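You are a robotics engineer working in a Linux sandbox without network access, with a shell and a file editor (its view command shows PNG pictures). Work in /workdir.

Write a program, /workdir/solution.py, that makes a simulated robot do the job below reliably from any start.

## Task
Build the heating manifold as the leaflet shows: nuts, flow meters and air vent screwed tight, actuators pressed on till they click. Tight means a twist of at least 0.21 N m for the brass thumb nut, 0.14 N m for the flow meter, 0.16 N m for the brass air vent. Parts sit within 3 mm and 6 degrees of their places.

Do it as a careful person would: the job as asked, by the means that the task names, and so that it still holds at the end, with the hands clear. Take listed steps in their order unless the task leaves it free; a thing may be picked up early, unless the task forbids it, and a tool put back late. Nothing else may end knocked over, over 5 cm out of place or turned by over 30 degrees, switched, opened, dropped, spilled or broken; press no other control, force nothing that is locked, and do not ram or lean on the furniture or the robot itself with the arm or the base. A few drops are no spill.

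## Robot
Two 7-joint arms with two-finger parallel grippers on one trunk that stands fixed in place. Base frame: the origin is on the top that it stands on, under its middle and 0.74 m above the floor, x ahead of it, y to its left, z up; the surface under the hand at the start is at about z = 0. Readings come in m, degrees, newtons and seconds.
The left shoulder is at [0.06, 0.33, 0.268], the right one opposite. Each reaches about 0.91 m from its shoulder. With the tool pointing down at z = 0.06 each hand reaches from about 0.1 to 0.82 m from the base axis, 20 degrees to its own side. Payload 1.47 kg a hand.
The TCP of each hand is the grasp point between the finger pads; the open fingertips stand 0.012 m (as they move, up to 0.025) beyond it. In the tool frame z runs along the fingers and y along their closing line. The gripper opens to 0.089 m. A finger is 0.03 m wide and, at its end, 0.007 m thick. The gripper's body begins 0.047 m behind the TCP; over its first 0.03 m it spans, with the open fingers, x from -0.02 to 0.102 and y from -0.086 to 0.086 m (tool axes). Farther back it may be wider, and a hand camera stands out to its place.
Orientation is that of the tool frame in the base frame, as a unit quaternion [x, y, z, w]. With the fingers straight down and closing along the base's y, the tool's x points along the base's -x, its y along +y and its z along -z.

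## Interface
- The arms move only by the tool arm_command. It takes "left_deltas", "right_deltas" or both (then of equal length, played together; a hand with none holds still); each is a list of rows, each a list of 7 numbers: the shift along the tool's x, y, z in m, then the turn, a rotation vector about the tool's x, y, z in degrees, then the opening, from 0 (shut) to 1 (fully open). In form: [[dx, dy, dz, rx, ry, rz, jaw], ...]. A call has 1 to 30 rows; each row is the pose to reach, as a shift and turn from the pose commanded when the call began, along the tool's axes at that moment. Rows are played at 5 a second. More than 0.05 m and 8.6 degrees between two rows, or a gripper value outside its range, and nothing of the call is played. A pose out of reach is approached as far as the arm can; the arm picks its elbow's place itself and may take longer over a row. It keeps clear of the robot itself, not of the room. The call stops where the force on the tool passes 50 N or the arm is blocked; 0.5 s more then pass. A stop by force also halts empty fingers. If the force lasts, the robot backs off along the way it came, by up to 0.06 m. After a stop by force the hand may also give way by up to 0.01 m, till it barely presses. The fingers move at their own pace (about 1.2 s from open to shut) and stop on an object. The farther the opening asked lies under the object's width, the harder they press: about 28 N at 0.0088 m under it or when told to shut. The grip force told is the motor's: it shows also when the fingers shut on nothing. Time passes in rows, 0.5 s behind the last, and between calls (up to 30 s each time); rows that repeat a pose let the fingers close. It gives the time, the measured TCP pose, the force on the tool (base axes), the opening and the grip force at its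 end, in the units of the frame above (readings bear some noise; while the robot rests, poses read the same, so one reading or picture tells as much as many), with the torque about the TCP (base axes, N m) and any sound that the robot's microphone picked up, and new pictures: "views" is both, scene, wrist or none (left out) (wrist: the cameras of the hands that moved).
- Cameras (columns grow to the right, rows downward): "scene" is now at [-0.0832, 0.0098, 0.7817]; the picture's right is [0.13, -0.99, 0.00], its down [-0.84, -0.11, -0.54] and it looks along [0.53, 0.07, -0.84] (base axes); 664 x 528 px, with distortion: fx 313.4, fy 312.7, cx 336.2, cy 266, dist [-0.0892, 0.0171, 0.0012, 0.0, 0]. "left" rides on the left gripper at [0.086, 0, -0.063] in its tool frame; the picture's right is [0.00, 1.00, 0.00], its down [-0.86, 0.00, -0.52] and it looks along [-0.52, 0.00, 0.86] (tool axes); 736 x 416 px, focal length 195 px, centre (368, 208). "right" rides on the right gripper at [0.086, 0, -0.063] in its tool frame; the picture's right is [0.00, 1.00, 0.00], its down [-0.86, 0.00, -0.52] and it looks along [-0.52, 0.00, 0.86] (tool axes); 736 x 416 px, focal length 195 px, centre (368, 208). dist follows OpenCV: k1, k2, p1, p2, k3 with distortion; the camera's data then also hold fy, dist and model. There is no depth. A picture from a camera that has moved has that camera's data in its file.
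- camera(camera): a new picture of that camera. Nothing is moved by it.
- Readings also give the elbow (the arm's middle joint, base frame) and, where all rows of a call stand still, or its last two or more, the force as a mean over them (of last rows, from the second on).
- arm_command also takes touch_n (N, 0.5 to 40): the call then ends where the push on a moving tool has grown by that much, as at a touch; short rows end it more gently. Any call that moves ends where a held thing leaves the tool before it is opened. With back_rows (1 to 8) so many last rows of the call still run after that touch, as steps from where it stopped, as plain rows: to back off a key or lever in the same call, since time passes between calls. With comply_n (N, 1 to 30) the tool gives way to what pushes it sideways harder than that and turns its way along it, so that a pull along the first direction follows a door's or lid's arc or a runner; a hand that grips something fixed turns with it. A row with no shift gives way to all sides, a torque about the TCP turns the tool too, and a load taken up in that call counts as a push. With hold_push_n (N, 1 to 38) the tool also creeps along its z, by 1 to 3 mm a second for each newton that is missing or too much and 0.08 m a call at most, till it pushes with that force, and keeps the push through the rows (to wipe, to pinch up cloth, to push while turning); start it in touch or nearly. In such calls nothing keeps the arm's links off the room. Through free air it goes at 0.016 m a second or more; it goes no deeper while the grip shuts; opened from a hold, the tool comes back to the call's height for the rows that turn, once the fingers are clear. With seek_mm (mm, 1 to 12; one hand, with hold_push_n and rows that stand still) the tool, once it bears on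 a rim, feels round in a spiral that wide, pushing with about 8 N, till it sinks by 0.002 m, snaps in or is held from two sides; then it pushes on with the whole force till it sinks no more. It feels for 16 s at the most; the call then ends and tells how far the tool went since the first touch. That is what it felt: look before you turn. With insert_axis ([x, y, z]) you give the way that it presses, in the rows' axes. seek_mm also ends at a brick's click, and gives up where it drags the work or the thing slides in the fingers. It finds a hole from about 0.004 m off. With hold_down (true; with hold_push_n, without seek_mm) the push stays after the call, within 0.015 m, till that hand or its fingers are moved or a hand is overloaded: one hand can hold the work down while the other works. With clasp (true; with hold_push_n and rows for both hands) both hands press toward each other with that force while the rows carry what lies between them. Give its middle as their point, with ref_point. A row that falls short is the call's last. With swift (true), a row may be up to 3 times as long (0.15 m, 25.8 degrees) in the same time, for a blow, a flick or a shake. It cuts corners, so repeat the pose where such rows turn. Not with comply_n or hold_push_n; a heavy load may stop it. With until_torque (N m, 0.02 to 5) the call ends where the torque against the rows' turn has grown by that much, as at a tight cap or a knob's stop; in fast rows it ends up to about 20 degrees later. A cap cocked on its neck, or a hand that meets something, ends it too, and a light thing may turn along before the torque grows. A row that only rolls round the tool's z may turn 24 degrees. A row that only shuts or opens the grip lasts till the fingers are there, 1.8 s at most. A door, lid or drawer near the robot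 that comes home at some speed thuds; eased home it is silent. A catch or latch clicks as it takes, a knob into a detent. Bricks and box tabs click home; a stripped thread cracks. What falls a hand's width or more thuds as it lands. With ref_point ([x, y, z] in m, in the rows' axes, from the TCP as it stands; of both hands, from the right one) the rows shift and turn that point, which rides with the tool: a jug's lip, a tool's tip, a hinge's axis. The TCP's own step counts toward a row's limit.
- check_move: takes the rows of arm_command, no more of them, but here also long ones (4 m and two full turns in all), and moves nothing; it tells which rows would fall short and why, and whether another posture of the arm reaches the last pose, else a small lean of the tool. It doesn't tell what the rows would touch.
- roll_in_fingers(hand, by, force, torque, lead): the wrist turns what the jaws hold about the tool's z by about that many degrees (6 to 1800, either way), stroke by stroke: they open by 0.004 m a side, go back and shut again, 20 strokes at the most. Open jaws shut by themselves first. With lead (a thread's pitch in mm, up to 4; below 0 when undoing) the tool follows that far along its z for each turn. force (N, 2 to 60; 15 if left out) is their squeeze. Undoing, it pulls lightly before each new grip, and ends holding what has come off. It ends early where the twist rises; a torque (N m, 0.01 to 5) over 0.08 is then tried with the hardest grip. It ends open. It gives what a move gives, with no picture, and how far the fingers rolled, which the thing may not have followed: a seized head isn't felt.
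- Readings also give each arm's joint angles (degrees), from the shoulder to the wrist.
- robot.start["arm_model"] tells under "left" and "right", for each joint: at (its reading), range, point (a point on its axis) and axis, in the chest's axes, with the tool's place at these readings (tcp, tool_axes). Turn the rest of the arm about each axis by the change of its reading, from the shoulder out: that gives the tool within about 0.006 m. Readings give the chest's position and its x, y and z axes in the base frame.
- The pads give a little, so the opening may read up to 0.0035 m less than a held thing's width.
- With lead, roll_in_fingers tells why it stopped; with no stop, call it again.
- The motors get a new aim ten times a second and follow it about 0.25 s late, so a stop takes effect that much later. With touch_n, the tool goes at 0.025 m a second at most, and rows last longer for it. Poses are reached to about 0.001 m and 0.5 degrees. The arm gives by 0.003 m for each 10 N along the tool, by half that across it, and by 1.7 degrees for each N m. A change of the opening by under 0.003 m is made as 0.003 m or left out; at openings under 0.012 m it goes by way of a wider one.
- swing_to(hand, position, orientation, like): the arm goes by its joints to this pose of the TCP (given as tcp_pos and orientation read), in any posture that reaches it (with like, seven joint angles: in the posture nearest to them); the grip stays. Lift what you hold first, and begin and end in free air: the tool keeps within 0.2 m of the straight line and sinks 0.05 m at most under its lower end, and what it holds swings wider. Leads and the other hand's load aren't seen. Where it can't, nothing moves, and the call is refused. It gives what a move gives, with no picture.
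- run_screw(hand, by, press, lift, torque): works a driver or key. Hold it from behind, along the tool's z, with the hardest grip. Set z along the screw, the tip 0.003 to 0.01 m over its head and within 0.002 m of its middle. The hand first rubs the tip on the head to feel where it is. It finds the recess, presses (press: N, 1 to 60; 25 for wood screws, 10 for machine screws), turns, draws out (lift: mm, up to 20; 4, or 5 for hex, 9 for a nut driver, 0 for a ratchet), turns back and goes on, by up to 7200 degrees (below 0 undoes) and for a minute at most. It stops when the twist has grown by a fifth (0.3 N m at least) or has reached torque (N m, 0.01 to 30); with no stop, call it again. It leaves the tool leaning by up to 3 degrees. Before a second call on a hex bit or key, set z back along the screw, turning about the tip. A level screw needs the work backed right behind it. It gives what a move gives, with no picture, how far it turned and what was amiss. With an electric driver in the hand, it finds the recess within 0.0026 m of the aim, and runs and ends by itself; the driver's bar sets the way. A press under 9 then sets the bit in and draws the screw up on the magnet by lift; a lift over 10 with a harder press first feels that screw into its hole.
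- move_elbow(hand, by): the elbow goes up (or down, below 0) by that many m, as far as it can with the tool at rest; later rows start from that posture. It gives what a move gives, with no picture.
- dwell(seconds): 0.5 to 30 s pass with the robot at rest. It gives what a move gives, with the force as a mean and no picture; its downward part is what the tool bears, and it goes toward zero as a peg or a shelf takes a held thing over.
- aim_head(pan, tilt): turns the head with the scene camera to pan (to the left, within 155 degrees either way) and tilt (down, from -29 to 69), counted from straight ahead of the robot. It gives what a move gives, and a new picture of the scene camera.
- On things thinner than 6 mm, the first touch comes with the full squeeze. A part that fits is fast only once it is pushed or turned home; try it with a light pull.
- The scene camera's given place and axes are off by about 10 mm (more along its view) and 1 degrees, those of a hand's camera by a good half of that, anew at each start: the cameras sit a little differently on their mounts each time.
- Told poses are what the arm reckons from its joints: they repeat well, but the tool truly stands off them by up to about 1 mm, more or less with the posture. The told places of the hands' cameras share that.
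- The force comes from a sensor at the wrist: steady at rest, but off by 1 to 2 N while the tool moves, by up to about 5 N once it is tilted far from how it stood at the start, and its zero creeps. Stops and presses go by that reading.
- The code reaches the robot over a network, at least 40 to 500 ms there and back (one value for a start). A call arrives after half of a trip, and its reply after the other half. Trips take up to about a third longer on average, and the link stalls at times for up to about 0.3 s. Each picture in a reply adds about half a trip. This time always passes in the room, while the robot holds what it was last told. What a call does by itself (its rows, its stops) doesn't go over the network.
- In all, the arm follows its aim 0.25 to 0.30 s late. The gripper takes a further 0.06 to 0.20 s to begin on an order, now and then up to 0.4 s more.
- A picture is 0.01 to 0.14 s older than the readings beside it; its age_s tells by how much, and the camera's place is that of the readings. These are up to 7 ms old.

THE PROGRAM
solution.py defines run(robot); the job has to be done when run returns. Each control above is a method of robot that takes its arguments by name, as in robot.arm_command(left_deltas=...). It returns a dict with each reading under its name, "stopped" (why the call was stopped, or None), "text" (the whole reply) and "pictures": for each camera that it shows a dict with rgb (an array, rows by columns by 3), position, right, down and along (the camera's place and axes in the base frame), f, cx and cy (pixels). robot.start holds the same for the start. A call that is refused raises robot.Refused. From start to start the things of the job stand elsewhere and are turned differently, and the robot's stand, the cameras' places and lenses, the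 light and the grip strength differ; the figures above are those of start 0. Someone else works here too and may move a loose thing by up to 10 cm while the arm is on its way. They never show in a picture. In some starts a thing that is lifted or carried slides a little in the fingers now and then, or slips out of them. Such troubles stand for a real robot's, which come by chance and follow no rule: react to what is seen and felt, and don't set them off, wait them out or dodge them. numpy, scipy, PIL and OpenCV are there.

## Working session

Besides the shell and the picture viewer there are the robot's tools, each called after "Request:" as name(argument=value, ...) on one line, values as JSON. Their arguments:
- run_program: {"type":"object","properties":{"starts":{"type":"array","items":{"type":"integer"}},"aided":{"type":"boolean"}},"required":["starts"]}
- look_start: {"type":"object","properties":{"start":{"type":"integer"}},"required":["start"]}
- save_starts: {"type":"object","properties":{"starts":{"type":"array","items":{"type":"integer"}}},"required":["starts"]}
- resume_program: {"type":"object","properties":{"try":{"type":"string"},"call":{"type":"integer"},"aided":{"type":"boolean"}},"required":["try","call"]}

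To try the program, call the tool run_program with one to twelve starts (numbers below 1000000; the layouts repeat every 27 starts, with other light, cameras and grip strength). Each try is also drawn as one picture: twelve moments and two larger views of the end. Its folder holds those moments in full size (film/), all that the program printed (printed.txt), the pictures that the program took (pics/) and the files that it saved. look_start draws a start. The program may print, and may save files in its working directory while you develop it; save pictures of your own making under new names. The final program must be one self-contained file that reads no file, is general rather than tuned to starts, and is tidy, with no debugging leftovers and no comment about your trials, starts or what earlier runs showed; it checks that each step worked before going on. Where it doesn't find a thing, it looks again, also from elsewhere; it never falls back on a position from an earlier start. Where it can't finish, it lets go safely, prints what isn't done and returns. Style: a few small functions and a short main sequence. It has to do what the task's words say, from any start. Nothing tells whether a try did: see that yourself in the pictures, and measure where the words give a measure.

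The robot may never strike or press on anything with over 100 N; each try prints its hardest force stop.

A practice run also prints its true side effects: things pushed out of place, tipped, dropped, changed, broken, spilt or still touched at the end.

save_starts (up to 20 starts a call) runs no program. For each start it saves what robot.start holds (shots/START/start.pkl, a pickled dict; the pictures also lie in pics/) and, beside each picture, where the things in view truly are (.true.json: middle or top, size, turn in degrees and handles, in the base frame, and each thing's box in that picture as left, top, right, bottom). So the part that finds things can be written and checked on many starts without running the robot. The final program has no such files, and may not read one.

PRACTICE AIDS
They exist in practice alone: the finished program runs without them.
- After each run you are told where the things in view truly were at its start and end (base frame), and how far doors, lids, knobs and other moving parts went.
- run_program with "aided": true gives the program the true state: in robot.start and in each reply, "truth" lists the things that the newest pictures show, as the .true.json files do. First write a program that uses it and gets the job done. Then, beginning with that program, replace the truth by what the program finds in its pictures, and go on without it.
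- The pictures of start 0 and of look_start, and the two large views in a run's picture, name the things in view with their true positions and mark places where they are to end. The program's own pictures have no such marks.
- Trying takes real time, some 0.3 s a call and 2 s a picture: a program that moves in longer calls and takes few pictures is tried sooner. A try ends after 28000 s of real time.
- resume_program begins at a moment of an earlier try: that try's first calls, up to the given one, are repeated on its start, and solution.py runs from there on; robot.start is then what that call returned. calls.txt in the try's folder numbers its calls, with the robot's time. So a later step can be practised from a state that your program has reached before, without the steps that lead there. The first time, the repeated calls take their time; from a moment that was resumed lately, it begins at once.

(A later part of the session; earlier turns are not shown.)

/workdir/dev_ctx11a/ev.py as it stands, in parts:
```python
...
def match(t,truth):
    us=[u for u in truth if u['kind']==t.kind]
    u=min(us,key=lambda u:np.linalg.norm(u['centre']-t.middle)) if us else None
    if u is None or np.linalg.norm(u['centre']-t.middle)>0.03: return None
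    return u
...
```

```bash
cd /workdir; for r in runs/029_*; do echo "== $r $(tail -1 $r/notes.txt)"; grep -E "INJECT|TROUBLE|around|SLID|push|gone|laid|STUCK" $r/notes.txt | sed -E 's/ [0-9]+s\]/]/; s/TROUBLE the (.*) slipped/slip/' | cut -c1-125 | head -24; done
```

```text
== runs/029_start243 [317 834s] end real 1745 cpu 237
[95] slip
[132] hold blue bar(364,49,98|0){-0.1,2.3,-0.9|5} [1.43,0.11] 32 SLID [0.0,0.0,6.0] 12 0.488
[132] TROUBLE arm_command was refused: row 2 steps farther than a row can; nothing moved
[140] laid down blue bar(402,429,47|0)
[198] INJECT strap [408.2,139.1,166.5]
[200] slip
[218] around strap(199,255,11|7){0.4,1.3,1.4|-3} strap(407,137,78|0){0.9,0.9,1.6|0} {}
[261] INJECT strap [428.8,10.3,179.9]
[263] slip
[281] around strap(381,20,82|8){-0.3,1.7,1.1|-3} {}
== runs/029_start244 [465 1224s] end real 2435 cpu 454
[70] INJECT blue bar [363.0,-1.1,182.0]
[72] slip
[90] around blue bar(363,0,59|0){0.1,2.4,1.8|0} {}
[138] TROUBLE the red bar does not sit on its seat
[185] INJECT strap [326.3,-113.4,165.3]
[187] slip
[205] around strap(196,102,10|5){-0.6,0.7,2.0|-1} strap(323,-50,56|41){-0.3,0.7,1.9|1} {}
[245] TROUBLE the strap did not slide onto its seat
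[248] INJECT strap [409.9,90.3,129.5]
[250] slip
[268] around strap(196,102,10|5){-0.6,0.7,2.0|-1} {'strap': 1}
[307] TROUBLE the fingers did not close on the strap
[325] around strap(131,71,7|0){-0.5,0.5,0.9|0} {'strap': 1}
[359] TROUBLE a part is lost
[378] around strap(132,70,7|0){-0.5,1.2,1.2|0} strap(444,101,76|86){-2.9,-0.5,10.6|4} {}
== runs/029_start245 [397 881s] end real 1780 cpu 234
[85] TROUBLE the red bar does not sit on its seat
[143] hold blue bar(363,-50,98|0){-0.1,-2.2,-0.5|5} [1.1,0.16] 32 SLID [0.0,0.0,6.0] 12 0.779
[143] TROUBLE arm_command was refused: row 2 steps farther than a row can; nothing moved
[151] laid down blue bar(403,330,47|0)
[221] INJECT strap [346.3,42.0,165.9]
[223] slip
[241] around strap(195,-147,11|4){-0.1,0.5,1.0|0} strap(322,41,55|48){5.6,0.9,5.8|-3} {}
[282] INJECT strap [336.2,-142.9,164.8]
[284] slip
[302] around {'strap': 1}
[345] TROUBLE there is no room for the right hand
[354] laid down strap(243,70,17|0)
== runs/029_start246 [485 1133s] end real 2447 cpu 466
[80] laid down actuator(193,-130,30|90)
[114] INJECT blue bar [309.9,13.7,187.1]
[116] slip
[134] around blue bar(286,56,55|113){1.2,-0.0,0.1|3} {}
[169] hold blue bar(313,50,99|0){0.4,1.3,-4.6|5} [1.3,0.06] 31.8 SLID [0.0,0.0,3.0] 6 0.348
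[226] INJECT strap [338.0,136.1,160.3]
[228] slip
[246] around strap(158,88,13|9){0.8,0.6,1.2|1} strap(328,137,75|85){3.1,-0.1,12.4|5} {}
[246] TROUBLE the strap cannot be got at
[250] TROUBLE the strap cannot be got at
[254] TROUBLE the strap cannot be got at
[306] hold strap(326,133,157|90){4.3,3.3,-1.7|0} [1.95,0.34] 10.1 SLID [-0.0,0.0,7.0] 0 0.352
[345] INJECT strap [342.8,139.4,143.0]
[347] slip
[365] around strap(156,89,12|9){2.9,-0.4,2.2|1} strap(351,137,104|25){-0.1,-0.3,5.6|131} {}
[391] TROUBLE the strap lies on its back
== runs/029_start247 [286 648s] end real 1442 cpu 185
[123] INJECT strap [359.2,88.2,145.7]
[125] slip
[143] around strap(147,-21,11|5){0.0,0.1,1.4|-1} strap(360,87,79|0){-0.6,0.8,1.1|0} {}
[186] INJECT strap [350.7,-80.6,169.0]
[188] slip
[206] around strap(351,-73,80|12){-0.6,-1.5,6.5|155} {}
[230] TROUBLE the strap lies on its back
== runs/029_start248 [481 1190s] end real 2220 cpu 361
[91] TROUBLE the fingers did not close on the red bar
[139] TROUBLE the red bar does not sit on its seat
[189] INJECT strap [391.1,99.6,158.4]
[191] slip
[209] around strap(247,195,13|3){-0.5,-1.0,0.6|0} strap(386,92,86|91){0.2,0.6,0.7|-1} {}
[268] INJECT strap [412.4,-39.6,163.5]
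[270] slip
[288] around strap(404,-57,79|0){1.0,-0.2,6.0|180} {}
[296] TROUBLE the fingers did not close on the strap
[314] around strap(405,-58,79|4){-0.2,1.3,6.4|176} {}
[338] TROUBLE the strap lies on its back
[375] TROUBLE a part is lost
[396] around strap(410,-37,79|0){-0.9,-0.1,6.2|180} {}
[422] TROUBLE the strap lies on its back
== runs/029_start250 [373 936s] end real 2264 cpu 460
[70] INJECT blue bar [373.6,111.2,182.5]
[72] slip
[90] around blue bar(387,99,63|80){0.3,-0.4,1.7|-3} {}
[143] INJECT red bar [446.6,159.7,247.9]
[145] slip
[163] around red bar(450,166,63|64){-0.8,-1.7,4.0|-3} {}
[206] TROUBLE the red bar does not sit on its seat
[258] INJECT strap [407.0,138.2,159.9]
[260] slip
[278] around strap(244,163,16|0){0.5,-0.3,1.1|0} strap(406,138,79|0){1.1,0.1,1.1|0} {}
[293] INJECT strap [406.6,138.0,162.9]
[295] slip
[313] around strap(244,163,16|0){0.5,-0.3,1.1|0} strap(408,137,79|0){0.4,0.7,1.3|0} {}
== runs/029_start253 [429 1148s] end real 2555 cpu 482
[70] INJECT red bar [452.6,75.4,250.5]
[72] slip
[90] around red bar(456,65,66|58){0.1,-0.7,1.2|0} {}
[129] INJECT blue bar [378.9,131.4,181.7]
[131] slip
[149] around blue bar(323,119,49|154){-3.0,0.2,-2.2|-3} {}
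[191] TROUBLE the blue bar does not sit on its seat
[244] INJECT strap [362.6,61.4,163.8]
[246] slip
[264] gone vent(277,86,24|90){0.4,-7.0,0.2|0} [0.63,0.18]
[264] around strap(209,158,11|5){0.9,-0.8,1.7|3} strap(272,80,43|5){-1.4,-0.2,4.5|175} {}
[294] TROUBLE the strap lies on its back
[327] INJECT strap [401.0,85.5,408.0]
[329] slip
[350] around strap(209,158,11|5){2.9,-1.8,2.7|-2} strap(255,133,27|81){0.4,-0.5,0.3|9} {}
== runs/029_start257 [267 608s] end real 1191 cpu 157
[71] INJECT strap [300.8,21.3,159.8]
[73] slip
[91] around strap(163,146,11|5){-0.0,-0.5,0.8|-1} strap(308,24,39|14){-0.4,0.3,0.3|-1} {}
[104] INJECT strap [309.2,10.7,149.9]
[106] slip
[124] around strap(163,146,11|5){-0.0,-0.5,0.8|-1} strap(301,15,38|16){0.4,-0.3,0.8|-3} {}
[140] laid down strap(193,20,17|0)
== runs/029_start260 [428 1068s] end real 2506 cpu 504
[70] INJECT blue bar [363.4,-1.3,212.6]
[72] slip
[90] around blue bar(364,-2,57|0){0.0,0.6,4.1|0} {}
[120] TROUBLE the fingers did not close on the red bar
[140] INJECT red bar [453.1,29.5,297.4]
[142] slip
[160] around red bar(453,1,61|90){-0.1,1.1,-0.0|0} {}
[219] TROUBLE the red bar did not slide onto its seat
[228] laid down red bar(401,360,47|0)
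[309] INJECT strap [407.3,87.6,168.3]
[311] slip
[330] around strap(200,143,10|4){-0.6,0.2,2.3|0} strap(408,88,78|0){-0.3,1.0,1.6|0} {}
[342] INJECT strap [408.1,87.9,160.7]
[344] slip
[362] around strap(200,143,10|4){-0.6,0.2,2.3|0} strap(409,87,79|0){-0.3,0.8,1.5|0} {}
== runs/029_start273 [503 1324s] end real 2425 cpu 429
[81] laid down actuator(194,-131,30|90)
[115] INJECT blue bar [297.5,10.4,162.9]
[117] slip
[136] around blue bar(241,-5,41|75){0.9,0.0,1.1|1} {}
[206] TROUBLE the red bar does not sit on its seat
[255] INJECT strap [344.9,136.1,159.8]
[257] slip
[275] around strap(158,88,12|8){0.8,0.8,2.2|2} strap(325,157,82|15){0.5,-1.2,4.3|153} {}
[290] laid down strap(351,350,17|0)
[316] TROUBLE the strap lies on its back
[349] INJECT strap [367.3,85.9,409.5]
[351] slip
[370] around strap(158,88,12|8){0.8,0.8,2.2|2} strap(45,41,17|90) {}
[398] TROUBLE the strap cannot be got at
[436] TROUBLE the strap cannot be got at
[440] TROUBLE the strap cannot be got at
[444] TROUBLE the strap cannot be got at
[448] TROUBLE the strap cannot be got at
[485] TROUBLE the strap cannot be got at
[489] TROUBLE the strap cannot be got at
[493] TROUBLE the strap cannot be got at
[497] TROUBLE the strap cannot be got at
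== runs/029_start300 [506 1250s] end real 2431 cpu 412
[80] laid down actuator(195,-129,30|90)
[138] INJECT red bar [403.1,50.1,264.7]
[140] slip
[158] around red bar(404,51,60|0){-1.2,-1.1,1.2|0} {}
[200] INJECT strap [348.9,138.5,159.7]
[202] slip
[220] around strap(160,89,13|10){-1.3,-0.4,1.2|0} strap(345,126,78|0){-1.5,-1.1,6.9|180} {}
[236] laid down strap(353,331,17|0)
[261] TROUBLE the strap lies on its back
[293] INJECT strap [300.9,-9.7,298.7]
[295] slip
[314] around strap(160,89,13|10){-2.3,-0.4,0.2|-1} strap(170,36,18|0){1.4,1.7,6.1|170} {}
[321] gone meter(227,-11,19|97){-0.9,-0.7,0.5|0} [-2.4,0.0]
[368] TROUBLE the strap lies on its back
[406] TROUBLE a part is lost
[426] around strap(359,-39,78|0){-1.4,0.4,6.8|180} {}
[450] TROUBLE the strap lies on its back
```

```bash
cd /workdir; f(){ awk -v a=$2 -v b=$3 '{n=substr($1,2)+0} n>=a&&n<=b' runs/029_start$1/notes.txt | grep -v "^\S* \S* track\|=== step" | cut -c1-${4:-210}; echo; }; f 243 96 175; f 245 118 185;  f 246 134 185; f 260 160 260
```

```text
[109 331s] take blue bar(289,374,46|0){-0.9,-0.5,0.7|0} left tilt 0 cost 49 fits 1 spare 16
[115 344s] hold blue bar(289,373,114|0){-0.4,-0.4,0.6|0} [1.68,0.33] 32
[119 354s] hold blue bar(363,47,98|0){-0.7,1.2,0.9|0} [1.8,0.31] 32
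[121 359s] poke [0.0,0.0] 11.1 [-0.35,-0.51] [0.4,-0.2,-5.5]
[123 362s] poke [1.5,0.0] 12 [1.75,0.19] [-0.1,0.0,-5.5]
[125 366s] poke [-1.5,0.0] 8.55 [-0.95,0.49] [1.6,0.4,-3.8]
[127 369s] poke [0.0,1.5] 9.65 [-0.15,0.79] [2.0,0.9,-4.9]
[129 372s] poke [-0.0,-1.5] 9.75 [-0.35,-1.61] [1.9,0.4,-5.4]
[132 375s] hold blue bar(364,49,98|0){-0.1,2.3,-0.9|5} [1.43,0.11] 32 SLID [0.0,0.0,6.0] 12 0.488
[132 375s] TROUBLE arm_command was refused: row 2 steps farther than a row can; nothing moved
[140 395s] laid down blue bar(402,429,47|0)
[144 403s] take blue bar(403,435,47|0){-0.6,1.8,0.1|0} left tilt 0 cost 0 fits 1 spare 16
[150 418s] hold blue bar(402,434,114|0){-0.3,1.9,0.8|0} [1.72,0.32] 32
[154 425s] hold blue bar(365,48,98|0){-0.9,2.5,0.2|0} [1.75,0.3] 32
[156 430s] poke [0.0,0.0] 11.6 [0.83,-0.68] [0.2,-0.3,-5.6]
[158 433s] poke [1.5,0.0] 9.66 [0.43,0.82] [-0.5,0.1,-4.8]
[160 437s] poke [-1.5,0.0] 8.06 [-0.77,0.32] [1.8,0.8,-5.5]
[162 440s] poke [0.0,1.5] 8.26 [-0.17,1.02] [2.5,0.0,-5.1]
[164 443s] poke [-0.0,-1.5] 9.26 [0.0,-2.2] [2.4,0.0,-5.1]
[167 446s] hold blue bar(364,48,98|0){-0.1,3.0,-0.2|5} [1.56,0.1] 32
[169 452s] poke [0.0,0.0] 0.156 [-0.34,0.07] [0.7,0.4,-4.5]
[175 466s] inspect blue bar(364,48,60|0){-0.7,1.6,0.8|0} [-0.07,0.53,-0.3] [-0.05,-0.12,0.43] [1.68,0.49]

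[120 294s] take blue bar(233,181,47|0){-0.7,0.1,-0.0|3} left tilt 0 cost 11 fits 1 spare 16
[126 306s] hold blue bar(234,181,114|0){-1.7,0.1,0.8|3} [1.6,0.24] 32
[130 312s] hold blue bar(363,-49,98|0){0.1,-1.8,-0.2|3} [1.61,0.23] 32
[132 316s] poke [0.0,0.0] 8.95 [-0.77,0.33] [0.2,0.0,-5.1]
[134 319s] poke [1.5,0.0] 10.1 [2.1,-0.4] [-0.6,0.6,-4.8]
[136 322s] poke [-1.5,0.0] 8.75 [-0.77,-0.57] [2.3,0.8,-5.1]
[138 325s] poke [0.0,1.5] 9.65 [-0.17,1.63] [2.6,0.9,-5.0]
[140 328s] poke [-0.0,-1.5] 10.1 [0.53,-0.77] [2.8,-0.1,-5.0]
[143 332s] hold blue bar(363,-50,98|0){-0.1,-2.2,-0.5|5} [1.1,0.16] 32 SLID [0.0,0.0,6.0] 12 0.779
[143 332s] TROUBLE arm_command was refused: row 2 steps farther than a row can; nothing moved
[151 348s] laid down blue bar(403,330,47|0)
[155 356s] take blue bar(405,323,47|0){-0.5,0.1,0.4|0} left tilt 0 cost 0 fits 1 spare 16
[161 368s] hold blue bar(405,323,115|0){-0.8,-0.7,0.1|0} [1.81,0.33] 32
[165 373s] hold blue bar(365,-50,98|0){0.0,-0.4,0.8|0} [1.89,0.35] 32
[167 378s] poke [0.0,0.0] 8.55 [-0.96,-0.31] [-2.1,0.4,-3.9]
[169 380s] poke [1.5,0.0] 9.65 [2.2,-0.2] [-0.3,0.2,-5.2]
[171 383s] poke [-1.5,0.0] 8.35 [-0.66,0.19] [0.9,0.3,-5.5]
[173 386s] poke [0.0,1.5] 9.75 [0.44,1.79] [2.4,0.6,-5.2]
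[175 388s] poke [-0.0,-1.5] 9.25 [0.14,-1.71] [3.1,0.0,-5.6]
[178 391s] hold blue bar(364,-49,98|0){-0.2,-1.6,0.1|5} [1.65,0.19] 32
[180 395s] poke [0.0,0.0] 9.05 [-0.17,0.09] [0.6,0.7,-5.4]
[182 398s] poke [1.06,1.06] 9.75 [0.73,1.19] [0.2,0.7,-5.2]
[184 400s] poke [-1.06,-1.06] 8.45 [-0.67,-1.21] [0.7,0.6,-4.2]

[134 335s] around blue bar(286,56,55|113){1.2,-0.0,0.1|3} {}
[142 382s] take blue bar(286,55,55|117){1.3,0.6,0.2|-1} left tilt 29 cost 101 fits 0 spare 16
[148 396s] hold blue bar(266,55,117|117){1.8,1.1,0.7|-1} [1.82,0.35] 69.6
[156 411s] hold blue bar(248,6,126|47){-0.9,0.2,-0.1|0} [1.65,0.27] 69.6
[156 411s] pass blue bar(248,6,126|47){-0.9,-0.5,-0.2|0} -> blue bar(247,6,126|47){0.3,-0.4,0.3|0} [1.68,0.36]
[164 425s] hold blue bar(247,6,125|47){0.4,-0.3,0.9|0} [1.64,0.18] 31.8
[169 436s] hold blue bar(313,50,99|0){0.4,1.3,-4.6|5} [1.3,0.06] 31.8 SLID [0.0,0.0,3.0] 6 0.348
[171 441s] poke [0.0,0.0] -2.64 [0.08,0.83] [0.2,-0.1,-5.0]
[178 451s] inspect blue bar(313,51,60|1){1.4,3.2,1.0|-1} [-0.73,0.39,-0.54] [-0.5,-0.26,0.17] [1.29,0.4]
[184 467s] take red bar(420,462,46|0){0.5,1.0,0.7|0} left tilt 0 cost 0 fits 1 spare 16

[160 421s] around red bar(453,1,61|90){-0.1,1.1,-0.0|0} {}
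[166 463s] take red bar(453,1,62|92){0.3,1.4,-0.6|-2} left tilt 2 cost 77 fits 0 spare 16
[172 475s] hold red bar(455,0,129|92){0.0,2.2,0.2|-2} [1.86,0.42] 68
[181 500s] hold red bar(311,6,150|54){1.0,0.2,0.7|-2} [1.53,0.4] 68
[181 500s] pass red bar(311,6,151|54){0.9,-0.2,0.4|-2} -> red bar(312,6,151|54){0.2,-0.4,-0.1|-2} [1.61,0.34]
[189 516s] hold red bar(313,6,150|54){-0.5,-0.5,-1.0|-1} [1.48,0.19] 32
[193 528s] hold red bar(454,-1,98|0){0.7,-0.7,-0.3|1} [1.49,0.14] 32
[195 532s] poke [0.0,0.0] 16.4 [1.27,-0.08] [1.0,-0.8,-3.7]
[197 534s] poke [1.5,0.0] 16.9 [0.47,0.12] [-0.8,-0.4,-3.4]
[199 537s] poke [-1.5,0.0] 16.8 [-1.23,0.02] [-0.7,0.1,-3.6]
[201 540s] poke [0.0,1.5] 16.4 [1.17,1.42] [0.9,-0.2,-3.2]
[203 542s] poke [-0.0,-1.5] 16.7 [-0.73,-1.98] [-0.7,-0.3,-3.8]
[206 545s] hold red bar(447,-7,98|0){0.0,-1.0,0.0|1} [1.4,0.16] 32
[208 549s] poke [0.0,0.0] 16.8 [0.4,0.03] [-1.1,-0.1,-3.7]
[210 551s] poke [1.06,1.06] 16.9 [0.5,1.23] [-0.8,0.1,-3.7]
[212 554s] poke [-1.06,-1.06] 17 [-1.2,-0.57] [-0.3,0.1,-4.0]
[214 557s] poke [-1.06,1.06] 16.6 [-0.5,0.93] [-0.7,0.1,-4.9]
[216 559s] poke [1.06,-1.06] 16.7 [0.6,-1.77] [-1.0,0.2,-3.6]
[218 562s] poke [0.0,0.0] 16.8 [0.9,-0.27] [0.6,0.0,-4.1]
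[219 572s] sought 9.56 [10.6,-3.7]  | stopped in row 10 (right hand): it sank and bears again, or is held from two sides; the commanded pose is now
[219 572s] TROUBLE the red bar did not slide onto its seat
[228 596s] laid down red bar(401,360,47|0)
```

```bash
cd /workdir; grep -h "inspect .* bar" runs/02[89]_*/notes.txt | sed -E 's/^\S+ \S+ inspect //' | awk '{print}' | python3 -c "
import sys,re,numpy as np
rows=[]
for l in sys.stdin:
    m=re.match(r'(\w+) bar\((.*?)\|(\d+)\)\{(.*?)\|.*?\} (\[.*?\]) (\[.*?\])',l)
    if m: rows.append((m[1]=='red',*map(float,m[4].split(',')),*eval(m[5]),*eval(m[6])))
r=np.array(rows);np.set_printoptions(precision=2,suppress=True)
for k in (0,1):
    q=r[r[:,0]==k];print('red' if k else 'blue',len(q),'truth-est',q[:,1:4].mean(0),q[:,1:4].std(0),'off',q[:,4:7].mean(0),q[:,4:7].std(0),'share>2',(abs(q[:,4])>2).mean())
"; grep -B12 "bar does not sit" runs/029_*/notes.txt | grep -E "take|inspect|poke" | sed -E 's/runs.029_start//; s/.notes.txt//' | cut -c1-170
```

```text
blue 47 truth-est [0.12 0.3  0.79] [0.64 1.01 0.36] off [-0.01  0.54 -0.29] [0.71 0.41 0.36] share>2 0.0
red 53 truth-est [-0.12 -0.    0.61] [0.78 0.72 0.36] off [ 0.23  0.38 -0.11] [1.1  0.46 0.36] share>2 0.11320754716981132
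244-[105 302s] poke [0.0,0.0] 0.0873 [-0.02,-0.34] [0.0,-0.3,-4.4]
244-[111 311s] inspect blue bar(364,-1,60|1){-0.0,0.5,1.1|-1} [0.42,0.67,-0.61] [0.84,0.16,-0.04] [1.55,0.49]
244-[116 326s] take red bar(374,364,48|1){-0.4,1.0,0.1|0} left tilt 1 cost 5 fits 1 spare 16
244-[129 361s] poke [0.0,0.0] 0.337 [0.44,-0.21] [0.4,-0.6,-4.3]
244-[138 380s] inspect red bar(454,-3,61|1){-0.5,0.3,0.2|-1} [2.1,1.1,0.3] [0.57,0.63,0.03] [1.55,0.48]
245-[62 179s] take red bar(427,287,51|0){-1.4,0.4,-0.1|0} left tilt 0 cost 0 fits 1 spare 16
245-[74 204s] poke [0.0,0.0] 0.504 [-0.01,0.34] [-0.5,0.1,-5.7]
245-[85 229s] inspect red bar(454,-53,60|0){-0.4,-0.3,0.6|0} [2.6,1.0,-0.1] [0.23,0.25,0.09] [1.51,0.52]
248-[104 283s] take red bar(386,506,25|99){-0.9,0.2,-2.7|-3} left tilt 9 cost 80 fits 0 spare 16
248-[132 347s] poke [0.0,0.0] -2.36 [0.01,0.47] [-0.2,0.2,-3.9]
248-[139 358s] inspect red bar(454,51,61|0){-0.8,0.5,0.2|0} [-2.6,0.5,0.3] [0.12,-0.24,0.12] [1.52,0.53]
250-[169 459s] take red bar(449,164,65|62){0.2,0.0,2.4|-1} left tilt 31 cost 112 fits 0 spare 16
250-[198 523s] poke [0.0,0.0] -0.192 [0.55,0.53] [-0.3,-0.3,-4.7]
250-[206 542s] inspect red bar(452,53,60|1){0.9,-0.9,0.7|-1} [-2.2,0.2,-0.2] [0.53,0.03,-0.31] [1.48,0.49]
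253-[153 470s] take blue bar(320,119,46|150){-0.4,0.0,1.4|1} left tilt 30 cost 156 fits 0 spare 9
253-[184 553s] poke [0.0,0.0] 1.27 [0.24,1.16] [-0.1,-1.2,-4.8]
253-[191 564s] inspect blue bar(363,51,60|1){-0.1,-1.0,0.5|-1} [-0.24,-0.16,-0.01] [0.5,-1.6,-179.9] [1.6,0.49]
273-[179 507s] inspect blue bar(313,49,60|1){0.4,0.4,0.6|-1} [0.97,-0.12,-0.1] [1.03,0.14,0.07] [1.59,0.5]
273-[184 524s] take red bar(420,463,46|0){1.3,-0.1,0.7|0} left tilt 0 cost 0 fits 1 spare 16
273-[196 551s] poke [0.0,0.0] -0.213 [1.32,0.09] [0.3,-0.9,-6.2]
273-[202 564s] inspect red bar(402,48,61|0){1.7,-0.0,-0.1|0} [1.81,0.02,0.63] [-0.29,0.11,0.17] [1.44,0.54]
273-[206 574s] inspect red bar(404,48,60|2){0.4,0.4,0.8|-2} [2.1,0.9,-0.3] [1.8,0.25,0.12] [1.59,0.56]
```

```bash
cd /workdir; ls; wc -l dev/*.py
```

```text
dev
dev_ctx10a
dev_ctx11a
dev_ctx3a
dev_ctx4a
dev_ctx5a
dev_ctx5b
dev_ctx6a
dev_ctx7a
dev_ctx8a
dev_ctx9a
pics
runs
shots
solution.py
start0
tmp
    50 dev/ba.py
    96 dev/base.py
     3 dev/build.py
    12 dev/data.py
    19 dev/ds.py
    76 dev/ev.py
    16 dev/geo.py
    57 dev/harness.py
    86 dev/p0_head.py
   283 dev/p1_shapes.py
   506 dev/p2_see.py
   265 dev/p3_arm.py
   354 dev/p4_plan.py
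   305 dev/p5_work.py
   207 dev/p6_job.py
    28 dev/rec.py
    22 dev/sheet.py
     8 dev/up.py
    21 dev/view.py
  2414 total
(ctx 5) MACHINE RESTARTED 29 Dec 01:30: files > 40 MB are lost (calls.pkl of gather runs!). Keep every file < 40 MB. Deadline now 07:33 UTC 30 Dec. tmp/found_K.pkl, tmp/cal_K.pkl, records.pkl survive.
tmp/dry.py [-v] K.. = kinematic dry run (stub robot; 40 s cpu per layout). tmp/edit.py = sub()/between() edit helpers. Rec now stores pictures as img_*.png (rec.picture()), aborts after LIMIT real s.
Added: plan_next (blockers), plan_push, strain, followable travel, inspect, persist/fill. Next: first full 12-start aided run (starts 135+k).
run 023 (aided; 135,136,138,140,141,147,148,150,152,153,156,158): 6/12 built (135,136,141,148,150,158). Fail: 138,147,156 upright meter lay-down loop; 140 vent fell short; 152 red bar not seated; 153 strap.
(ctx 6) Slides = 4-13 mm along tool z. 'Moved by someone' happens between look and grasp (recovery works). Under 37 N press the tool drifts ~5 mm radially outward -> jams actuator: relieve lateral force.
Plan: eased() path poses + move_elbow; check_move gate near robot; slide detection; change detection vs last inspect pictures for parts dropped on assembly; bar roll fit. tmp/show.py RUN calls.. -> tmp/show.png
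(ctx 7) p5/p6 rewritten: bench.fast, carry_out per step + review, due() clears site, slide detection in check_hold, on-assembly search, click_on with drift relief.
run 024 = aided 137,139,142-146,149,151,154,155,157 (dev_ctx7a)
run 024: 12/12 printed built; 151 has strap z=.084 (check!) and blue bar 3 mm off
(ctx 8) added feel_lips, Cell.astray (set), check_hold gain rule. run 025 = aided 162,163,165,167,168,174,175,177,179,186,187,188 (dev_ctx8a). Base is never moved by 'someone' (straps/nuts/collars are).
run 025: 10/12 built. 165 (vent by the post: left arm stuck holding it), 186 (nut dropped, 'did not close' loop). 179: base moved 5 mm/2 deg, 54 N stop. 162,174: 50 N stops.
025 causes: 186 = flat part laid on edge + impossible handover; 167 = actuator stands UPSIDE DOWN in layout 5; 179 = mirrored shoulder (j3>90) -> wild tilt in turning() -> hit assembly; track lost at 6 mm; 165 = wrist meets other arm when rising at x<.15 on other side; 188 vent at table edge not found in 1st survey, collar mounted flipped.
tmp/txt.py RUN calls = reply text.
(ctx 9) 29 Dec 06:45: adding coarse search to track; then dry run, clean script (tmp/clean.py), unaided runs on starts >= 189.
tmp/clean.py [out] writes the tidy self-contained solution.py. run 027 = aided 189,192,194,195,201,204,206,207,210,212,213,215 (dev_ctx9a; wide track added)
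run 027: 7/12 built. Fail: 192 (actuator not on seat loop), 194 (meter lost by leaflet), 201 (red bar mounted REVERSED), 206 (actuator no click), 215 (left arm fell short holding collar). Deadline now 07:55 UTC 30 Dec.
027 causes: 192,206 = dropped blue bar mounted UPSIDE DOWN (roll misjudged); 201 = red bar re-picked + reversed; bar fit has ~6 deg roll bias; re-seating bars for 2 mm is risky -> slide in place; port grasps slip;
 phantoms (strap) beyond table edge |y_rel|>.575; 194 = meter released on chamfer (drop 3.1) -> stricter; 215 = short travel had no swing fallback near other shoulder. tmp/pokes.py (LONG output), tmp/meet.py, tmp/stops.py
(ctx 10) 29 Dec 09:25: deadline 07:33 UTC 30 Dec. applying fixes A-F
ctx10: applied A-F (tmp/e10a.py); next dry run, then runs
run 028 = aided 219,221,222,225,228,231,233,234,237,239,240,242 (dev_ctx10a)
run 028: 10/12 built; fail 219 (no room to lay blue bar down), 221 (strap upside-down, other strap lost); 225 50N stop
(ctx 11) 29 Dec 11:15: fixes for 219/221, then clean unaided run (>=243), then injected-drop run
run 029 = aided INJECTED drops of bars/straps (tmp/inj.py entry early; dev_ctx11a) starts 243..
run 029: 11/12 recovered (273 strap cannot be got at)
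```

```bash
cd /workdir; cat dev/p6_job.py
```

```text
# ---------------------------------------------------------------- the job

def slide_on(cell, arm, seat):
    """Brings the held part over its seat and feels it down past the rim."""
    bench, joint = cell.bench, JOINTS[seat.kind]
    turns = range(0, 360, 15) if seat.kind in ROUND else (0, 180) if seat.kind == "strap" else (0,)
    resting = bench.place_of(seat, joint.rest)
    turn = resting.inv() @ plan_approach(bench, arm, resting, arm.held.pose.inv(), arm.width, turns)
    over = lambda height, offset=0.0: (bench.place_of(seat, height) @ turn @ arm.held.pose.inv()).shifted(offset * MM)
    height = lambda: (arm.pose.p - over(0).p)[2] / MM

    def poke(offset, force):
        up = min(height() + 4, joint.rim + 6)
        arm.follow(arm.line(arm.aim.shifted(Z * max(0, up - height()) * MM)) + [over(up, offset)])
        arm.feel(over(joint.rest - 6, offset), force, 0.003)
        note("poke", offset[:2], height(), (arm.pose.p - over(0).p)[:2] / MM, arm.force)
        return height()

    for first, share in ((0, 0.8), (45, 0.7)):
        arm.rise(max(0, joint.rim + 10 - height()) * MM * bool(first))
        cell.go(arm, over(joint.rim + 18))
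        picture = arm.look()
        cell.check_hold(arm, picture)
        cell.track([picture], bench.place_of(seat).p, arm.held.at(picture.tool @ arm.held.pose))
        drop = joint.rim - joint.rest
        limit = poke(5 * unit(over(0).R[:, 1] * [1, 1, 0]), 3) - share * drop if drop < 9 else joint.rest + 6
        for offset in [0 * X] + [1.5 * spin(Z, first + heading) @ X for heading in (0, 180, 90, 270)]:
            if poke(offset, 8) < limit:
                return
    poke(0 * X, 4)
    arm.play([arm.aim] * 10, hold_push_n=8, seek_mm=5, insert_axis=(-arm.aim.R[2]).tolist())
    note("sought", height(), (arm.pose.p - over(0).p)[:2] / MM, tail(arm))
    if height() > limit:
        raise Trouble(f"the {seat.kind} did not slide onto its seat")


def tail(arm):
    return arm.reply["text"].split("head pan")[1][20:130]


def place(cell, seats):
    """Puts a part on one of the seats; returns that seat."""
    arm = cell.fetch(sorted({seat.kind for seat in seats}))
    checkpoint(cell, "h")
    seat = next(seat for seat in seats if seat.kind == arm.held.kind)
    cell.rolled[seat], arm.snaps = 0.0, 0
    slide_on(cell, arm, seat)
    cell.bench.mount(seat)
    arm.let_go(0.010)
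    checkpoint(cell, "s")
    return seat


def inspect(cell, seat):
    """Makes sure that the part sits on its seat; if it does not, it counts as loose again."""
    bench, arm, part = cell.bench, cell.busy, cell.bench.mounted[seat]
    pictures = cell.look_at(arm, part, plan_overhead(arm, part.middle, range(0, 360, 180 if seat.kind in BARS else 15)))
    del bench.mounted[seat]
    cell.track(pictures, part.middle, part)
    record("confirm", part, arm)
    others = bench.others()
    bench.mount(seat)
    part = bench.mounted[seat]
    leeway = (0.0005, 0.0005, 0.002, 1e-5, 1e-5, 1e-5) if seat.kind in ROUND else (0.004, 0.001, 0.002, 0.02, 0.02, 0.05)
    found = fit(identified(part, pictures, others) if seat.kind in BARS else part, pictures, others, leeway, axes=part.pose.R)
    off, there = part.pose.step_to(found.pose), (np.ravel(likeness(found, pictures, others)) > (0.3, 0.26)).all()
    note("inspect", seen(found), off[:3] / MM, np.degrees(off[3:]), likeness(found, pictures, others))
    askew = (np.abs(off[:3]) > np.array([2 if seat.kind in BARS else 3, 3, 3]) * MM).any() or np.linalg.norm(off[3:]) > np.radians(4)
    if not there or found.kind != seat.kind or askew and seat.kind not in ROUND:
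        bench.unmount(seat, *[found] * int(there))
        raise Trouble(f"the {seat.kind} does not sit on its seat")
    bench.mount(seat, off[0] * (seat.kind in BARS))


def reach_over(cell, arm, part, tool, width, spot=(0, 0, 0)):
    """Brings the hand over a spot on a mounted part, turned so that it has room; returns the tool's pose there."""
    goal = plan_approach(cell.bench, arm, part.pose @ Pose(spot), tool, width, range(0, 360, 15), part) @ tool
    cell.go(arm, goal.back(0.05))
    return goal


def touch(cell, arm, part, spot, opening):
    """Feels down onto a spot on a mounted part with the fingertips; returns where the tool should have stopped."""
    arm.opening = opening
    goal = reach_over(cell, arm, part, Pose(Z * fingertip(opening), DOWN), opening, spot)
    arm.feel(goal.back(-0.008), 4, 0.003)
    return goal


def feel_lips(cell, arm, seat):
    """Makes sure that the strap lies with its lips down; if it does not, it counts as loose again."""
    strap = cell.bench.mounted[seat]
    goal = touch(cell, arm, strap, (0.063, 0, 0.010), 0.0)
    proud = (arm.pose.p - goal.p)[2]
    note("lips", proud / MM)
    arm.rise(0.04)
    if proud > 3 * MM:
        cell.bench.unmount(seat, strap.at(strap.pose @ Pose(Z * 0.010, spin(X, 180))))
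        raise Trouble("the strap lies on its back")


def tighten(cell, arm, seat):
    """Screws the part down till it holds well over the twist that counts as tight, twice in a row."""
    part, joint = cell.bench.mounted[seat], JOINTS[seat.kind]
    grasp = min(grasps(seat.kind, Z, True), key=lambda grasp: grasp.cost)
    arm.opening = grasp.width + 0.012
    goal = reach_over(cell, arm, part, grasp.pose, grasp.width)
    travel, holds, rolled = 360 * joint.rest / joint.pitch, 0, 0.0
    if arm.feel(goal, 7) < 2.5 * MM:
        while holds < 2 and rolled < 1.6 * travel:
            why = arm.call("roll_in_fingers", hand=arm.side, by=min(travel, 1800), force=20, torque=1.5 * joint.tight, lead=joint.pitch)
            arm.aim, arm.opening = arm.pose, arm.width
            note("roll", arm.pose.p / MM, tail(arm))
            rolled += arm.reply["fingers rolled"]
            holds = holds + 1 if why and "torque" in why else 0
            if why and not holds:
                break
    cell.rolled[seat] += rolled
    arm.let_go(0.004)
    if holds < 2 or cell.rolled[seat] < 0.5 * travel:
        arm.failed.append(goal)
        raise Trouble(f"the {seat.kind} did not get tight")


def click_on(cell, arm, seat):
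    """Presses on the part's top with the shut fingers, harder and harder and giving way sideways, till it clicks."""
    part = cell.bench.mounted[seat]
    goal = touch(cell, arm, part, Z * part.shape.corners[:, 2].max(), 0.014)
    start, drift = arm.pose.p, 0.0
    for force in range(10, 39, 4):
        if not arm.snaps:
            arm.play([arm.aim.shifted(-drift)] * 6, hold_push_n=force)
            drift = (arm.pose.p - start - 0.15 * MM * arm.force) * [1, 1, 0]
            note("press", force, arm.pose.p / MM, arm.force, drift / MM, tail(arm))
    arm.rise(0.04)
    if not arm.snaps:
        arm.failed.append(goal)
        raise Trouble(f"the {seat.kind} did not click")


def secure(cell, seat):
    """Checks the part on its seat and makes it fast."""
    joint = JOINTS[seat.kind]
    inspect(cell, seat)
    if seat.kind == "strap":
        feel_lips(cell, cell.busy, seat)
    elif joint.rest:
        (tighten if joint.pitch else click_on)(cell, cell.busy, seat)
        cell.bench.mounted[seat].pose = cell.bench.place_of(seat)
    cell.bench.fast.add(seat)


def regroup(cell, step, mishaps):
    """After a mishap, finds out where things are. A lost part of this step may lie where the next would go, so it is sought again and again."""
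    lost, shift = lambda: any(seat.kind in cell.bench.missing() for seat in step), 0.02 * (mishaps % 3 - 1)
    cell.recover(shift)
    if lost() or mishaps % 4 == 0:
        cell.survey(shift)
    if lost() and mishaps % 3:
        raise Trouble("a part is lost")


def carry_out(cell, step, mishaps):
    """Fills the seats of one step of the leaflet, and looks over the parts that merely lie in theirs."""
    bench = cell.bench
    if mishaps:
        regroup(cell, step, mishaps)
    while seats := [seat for seat in step if seat not in bench.fast]:
        checkpoint(cell, -1)
        secure(cell, next((seat for seat in seats if seat in bench.mounted), None) or place(cell, seats))
    for seat in step:
        if not JOINTS[seat.kind].rest:
            inspect(cell, seat)


def persist(action, tries):
    """Calls the action, with the number of mishaps so far, till it works."""
    for mishaps in range(tries):
        try:
            return action(mishaps)
        except Trouble as trouble:
            note("TROUBLE", trouble)
            if mishaps == tries - 1:
                raise


def run(robot):
    cell = Cell(robot)
    try:
        if not restore(cell):
            persist(lambda mishaps: cell.survey(0.0, cell.calibrate(0.015 * mishaps * (-1) ** mishaps)), 4)
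        for step in remaining(LEAFLET):
            persist(functools.partial(carry_out, cell, step), 8 + 2 * len(step))
        print("The manifold is built.")
    except Trouble as trouble:
        print(f"Stopped: {trouble}.")
        print("Not done:", ", ".join(seat.kind for step in LEAFLET for seat in step if not cell.bench or seat not in cell.bench.fast))
        with contextlib.suppress(Trouble):
            persist(lambda _: cell.empty_hands(), 3)
    for arm in cell.arms:
        with contextlib.suppress(Trouble):
            if arm.held:
                arm.feel(arm.aim.shifted(-Z * arm.aim.p[2]), 4)
                arm.let_go()
            persist(lambda _: cell.park(arm), 2)
```

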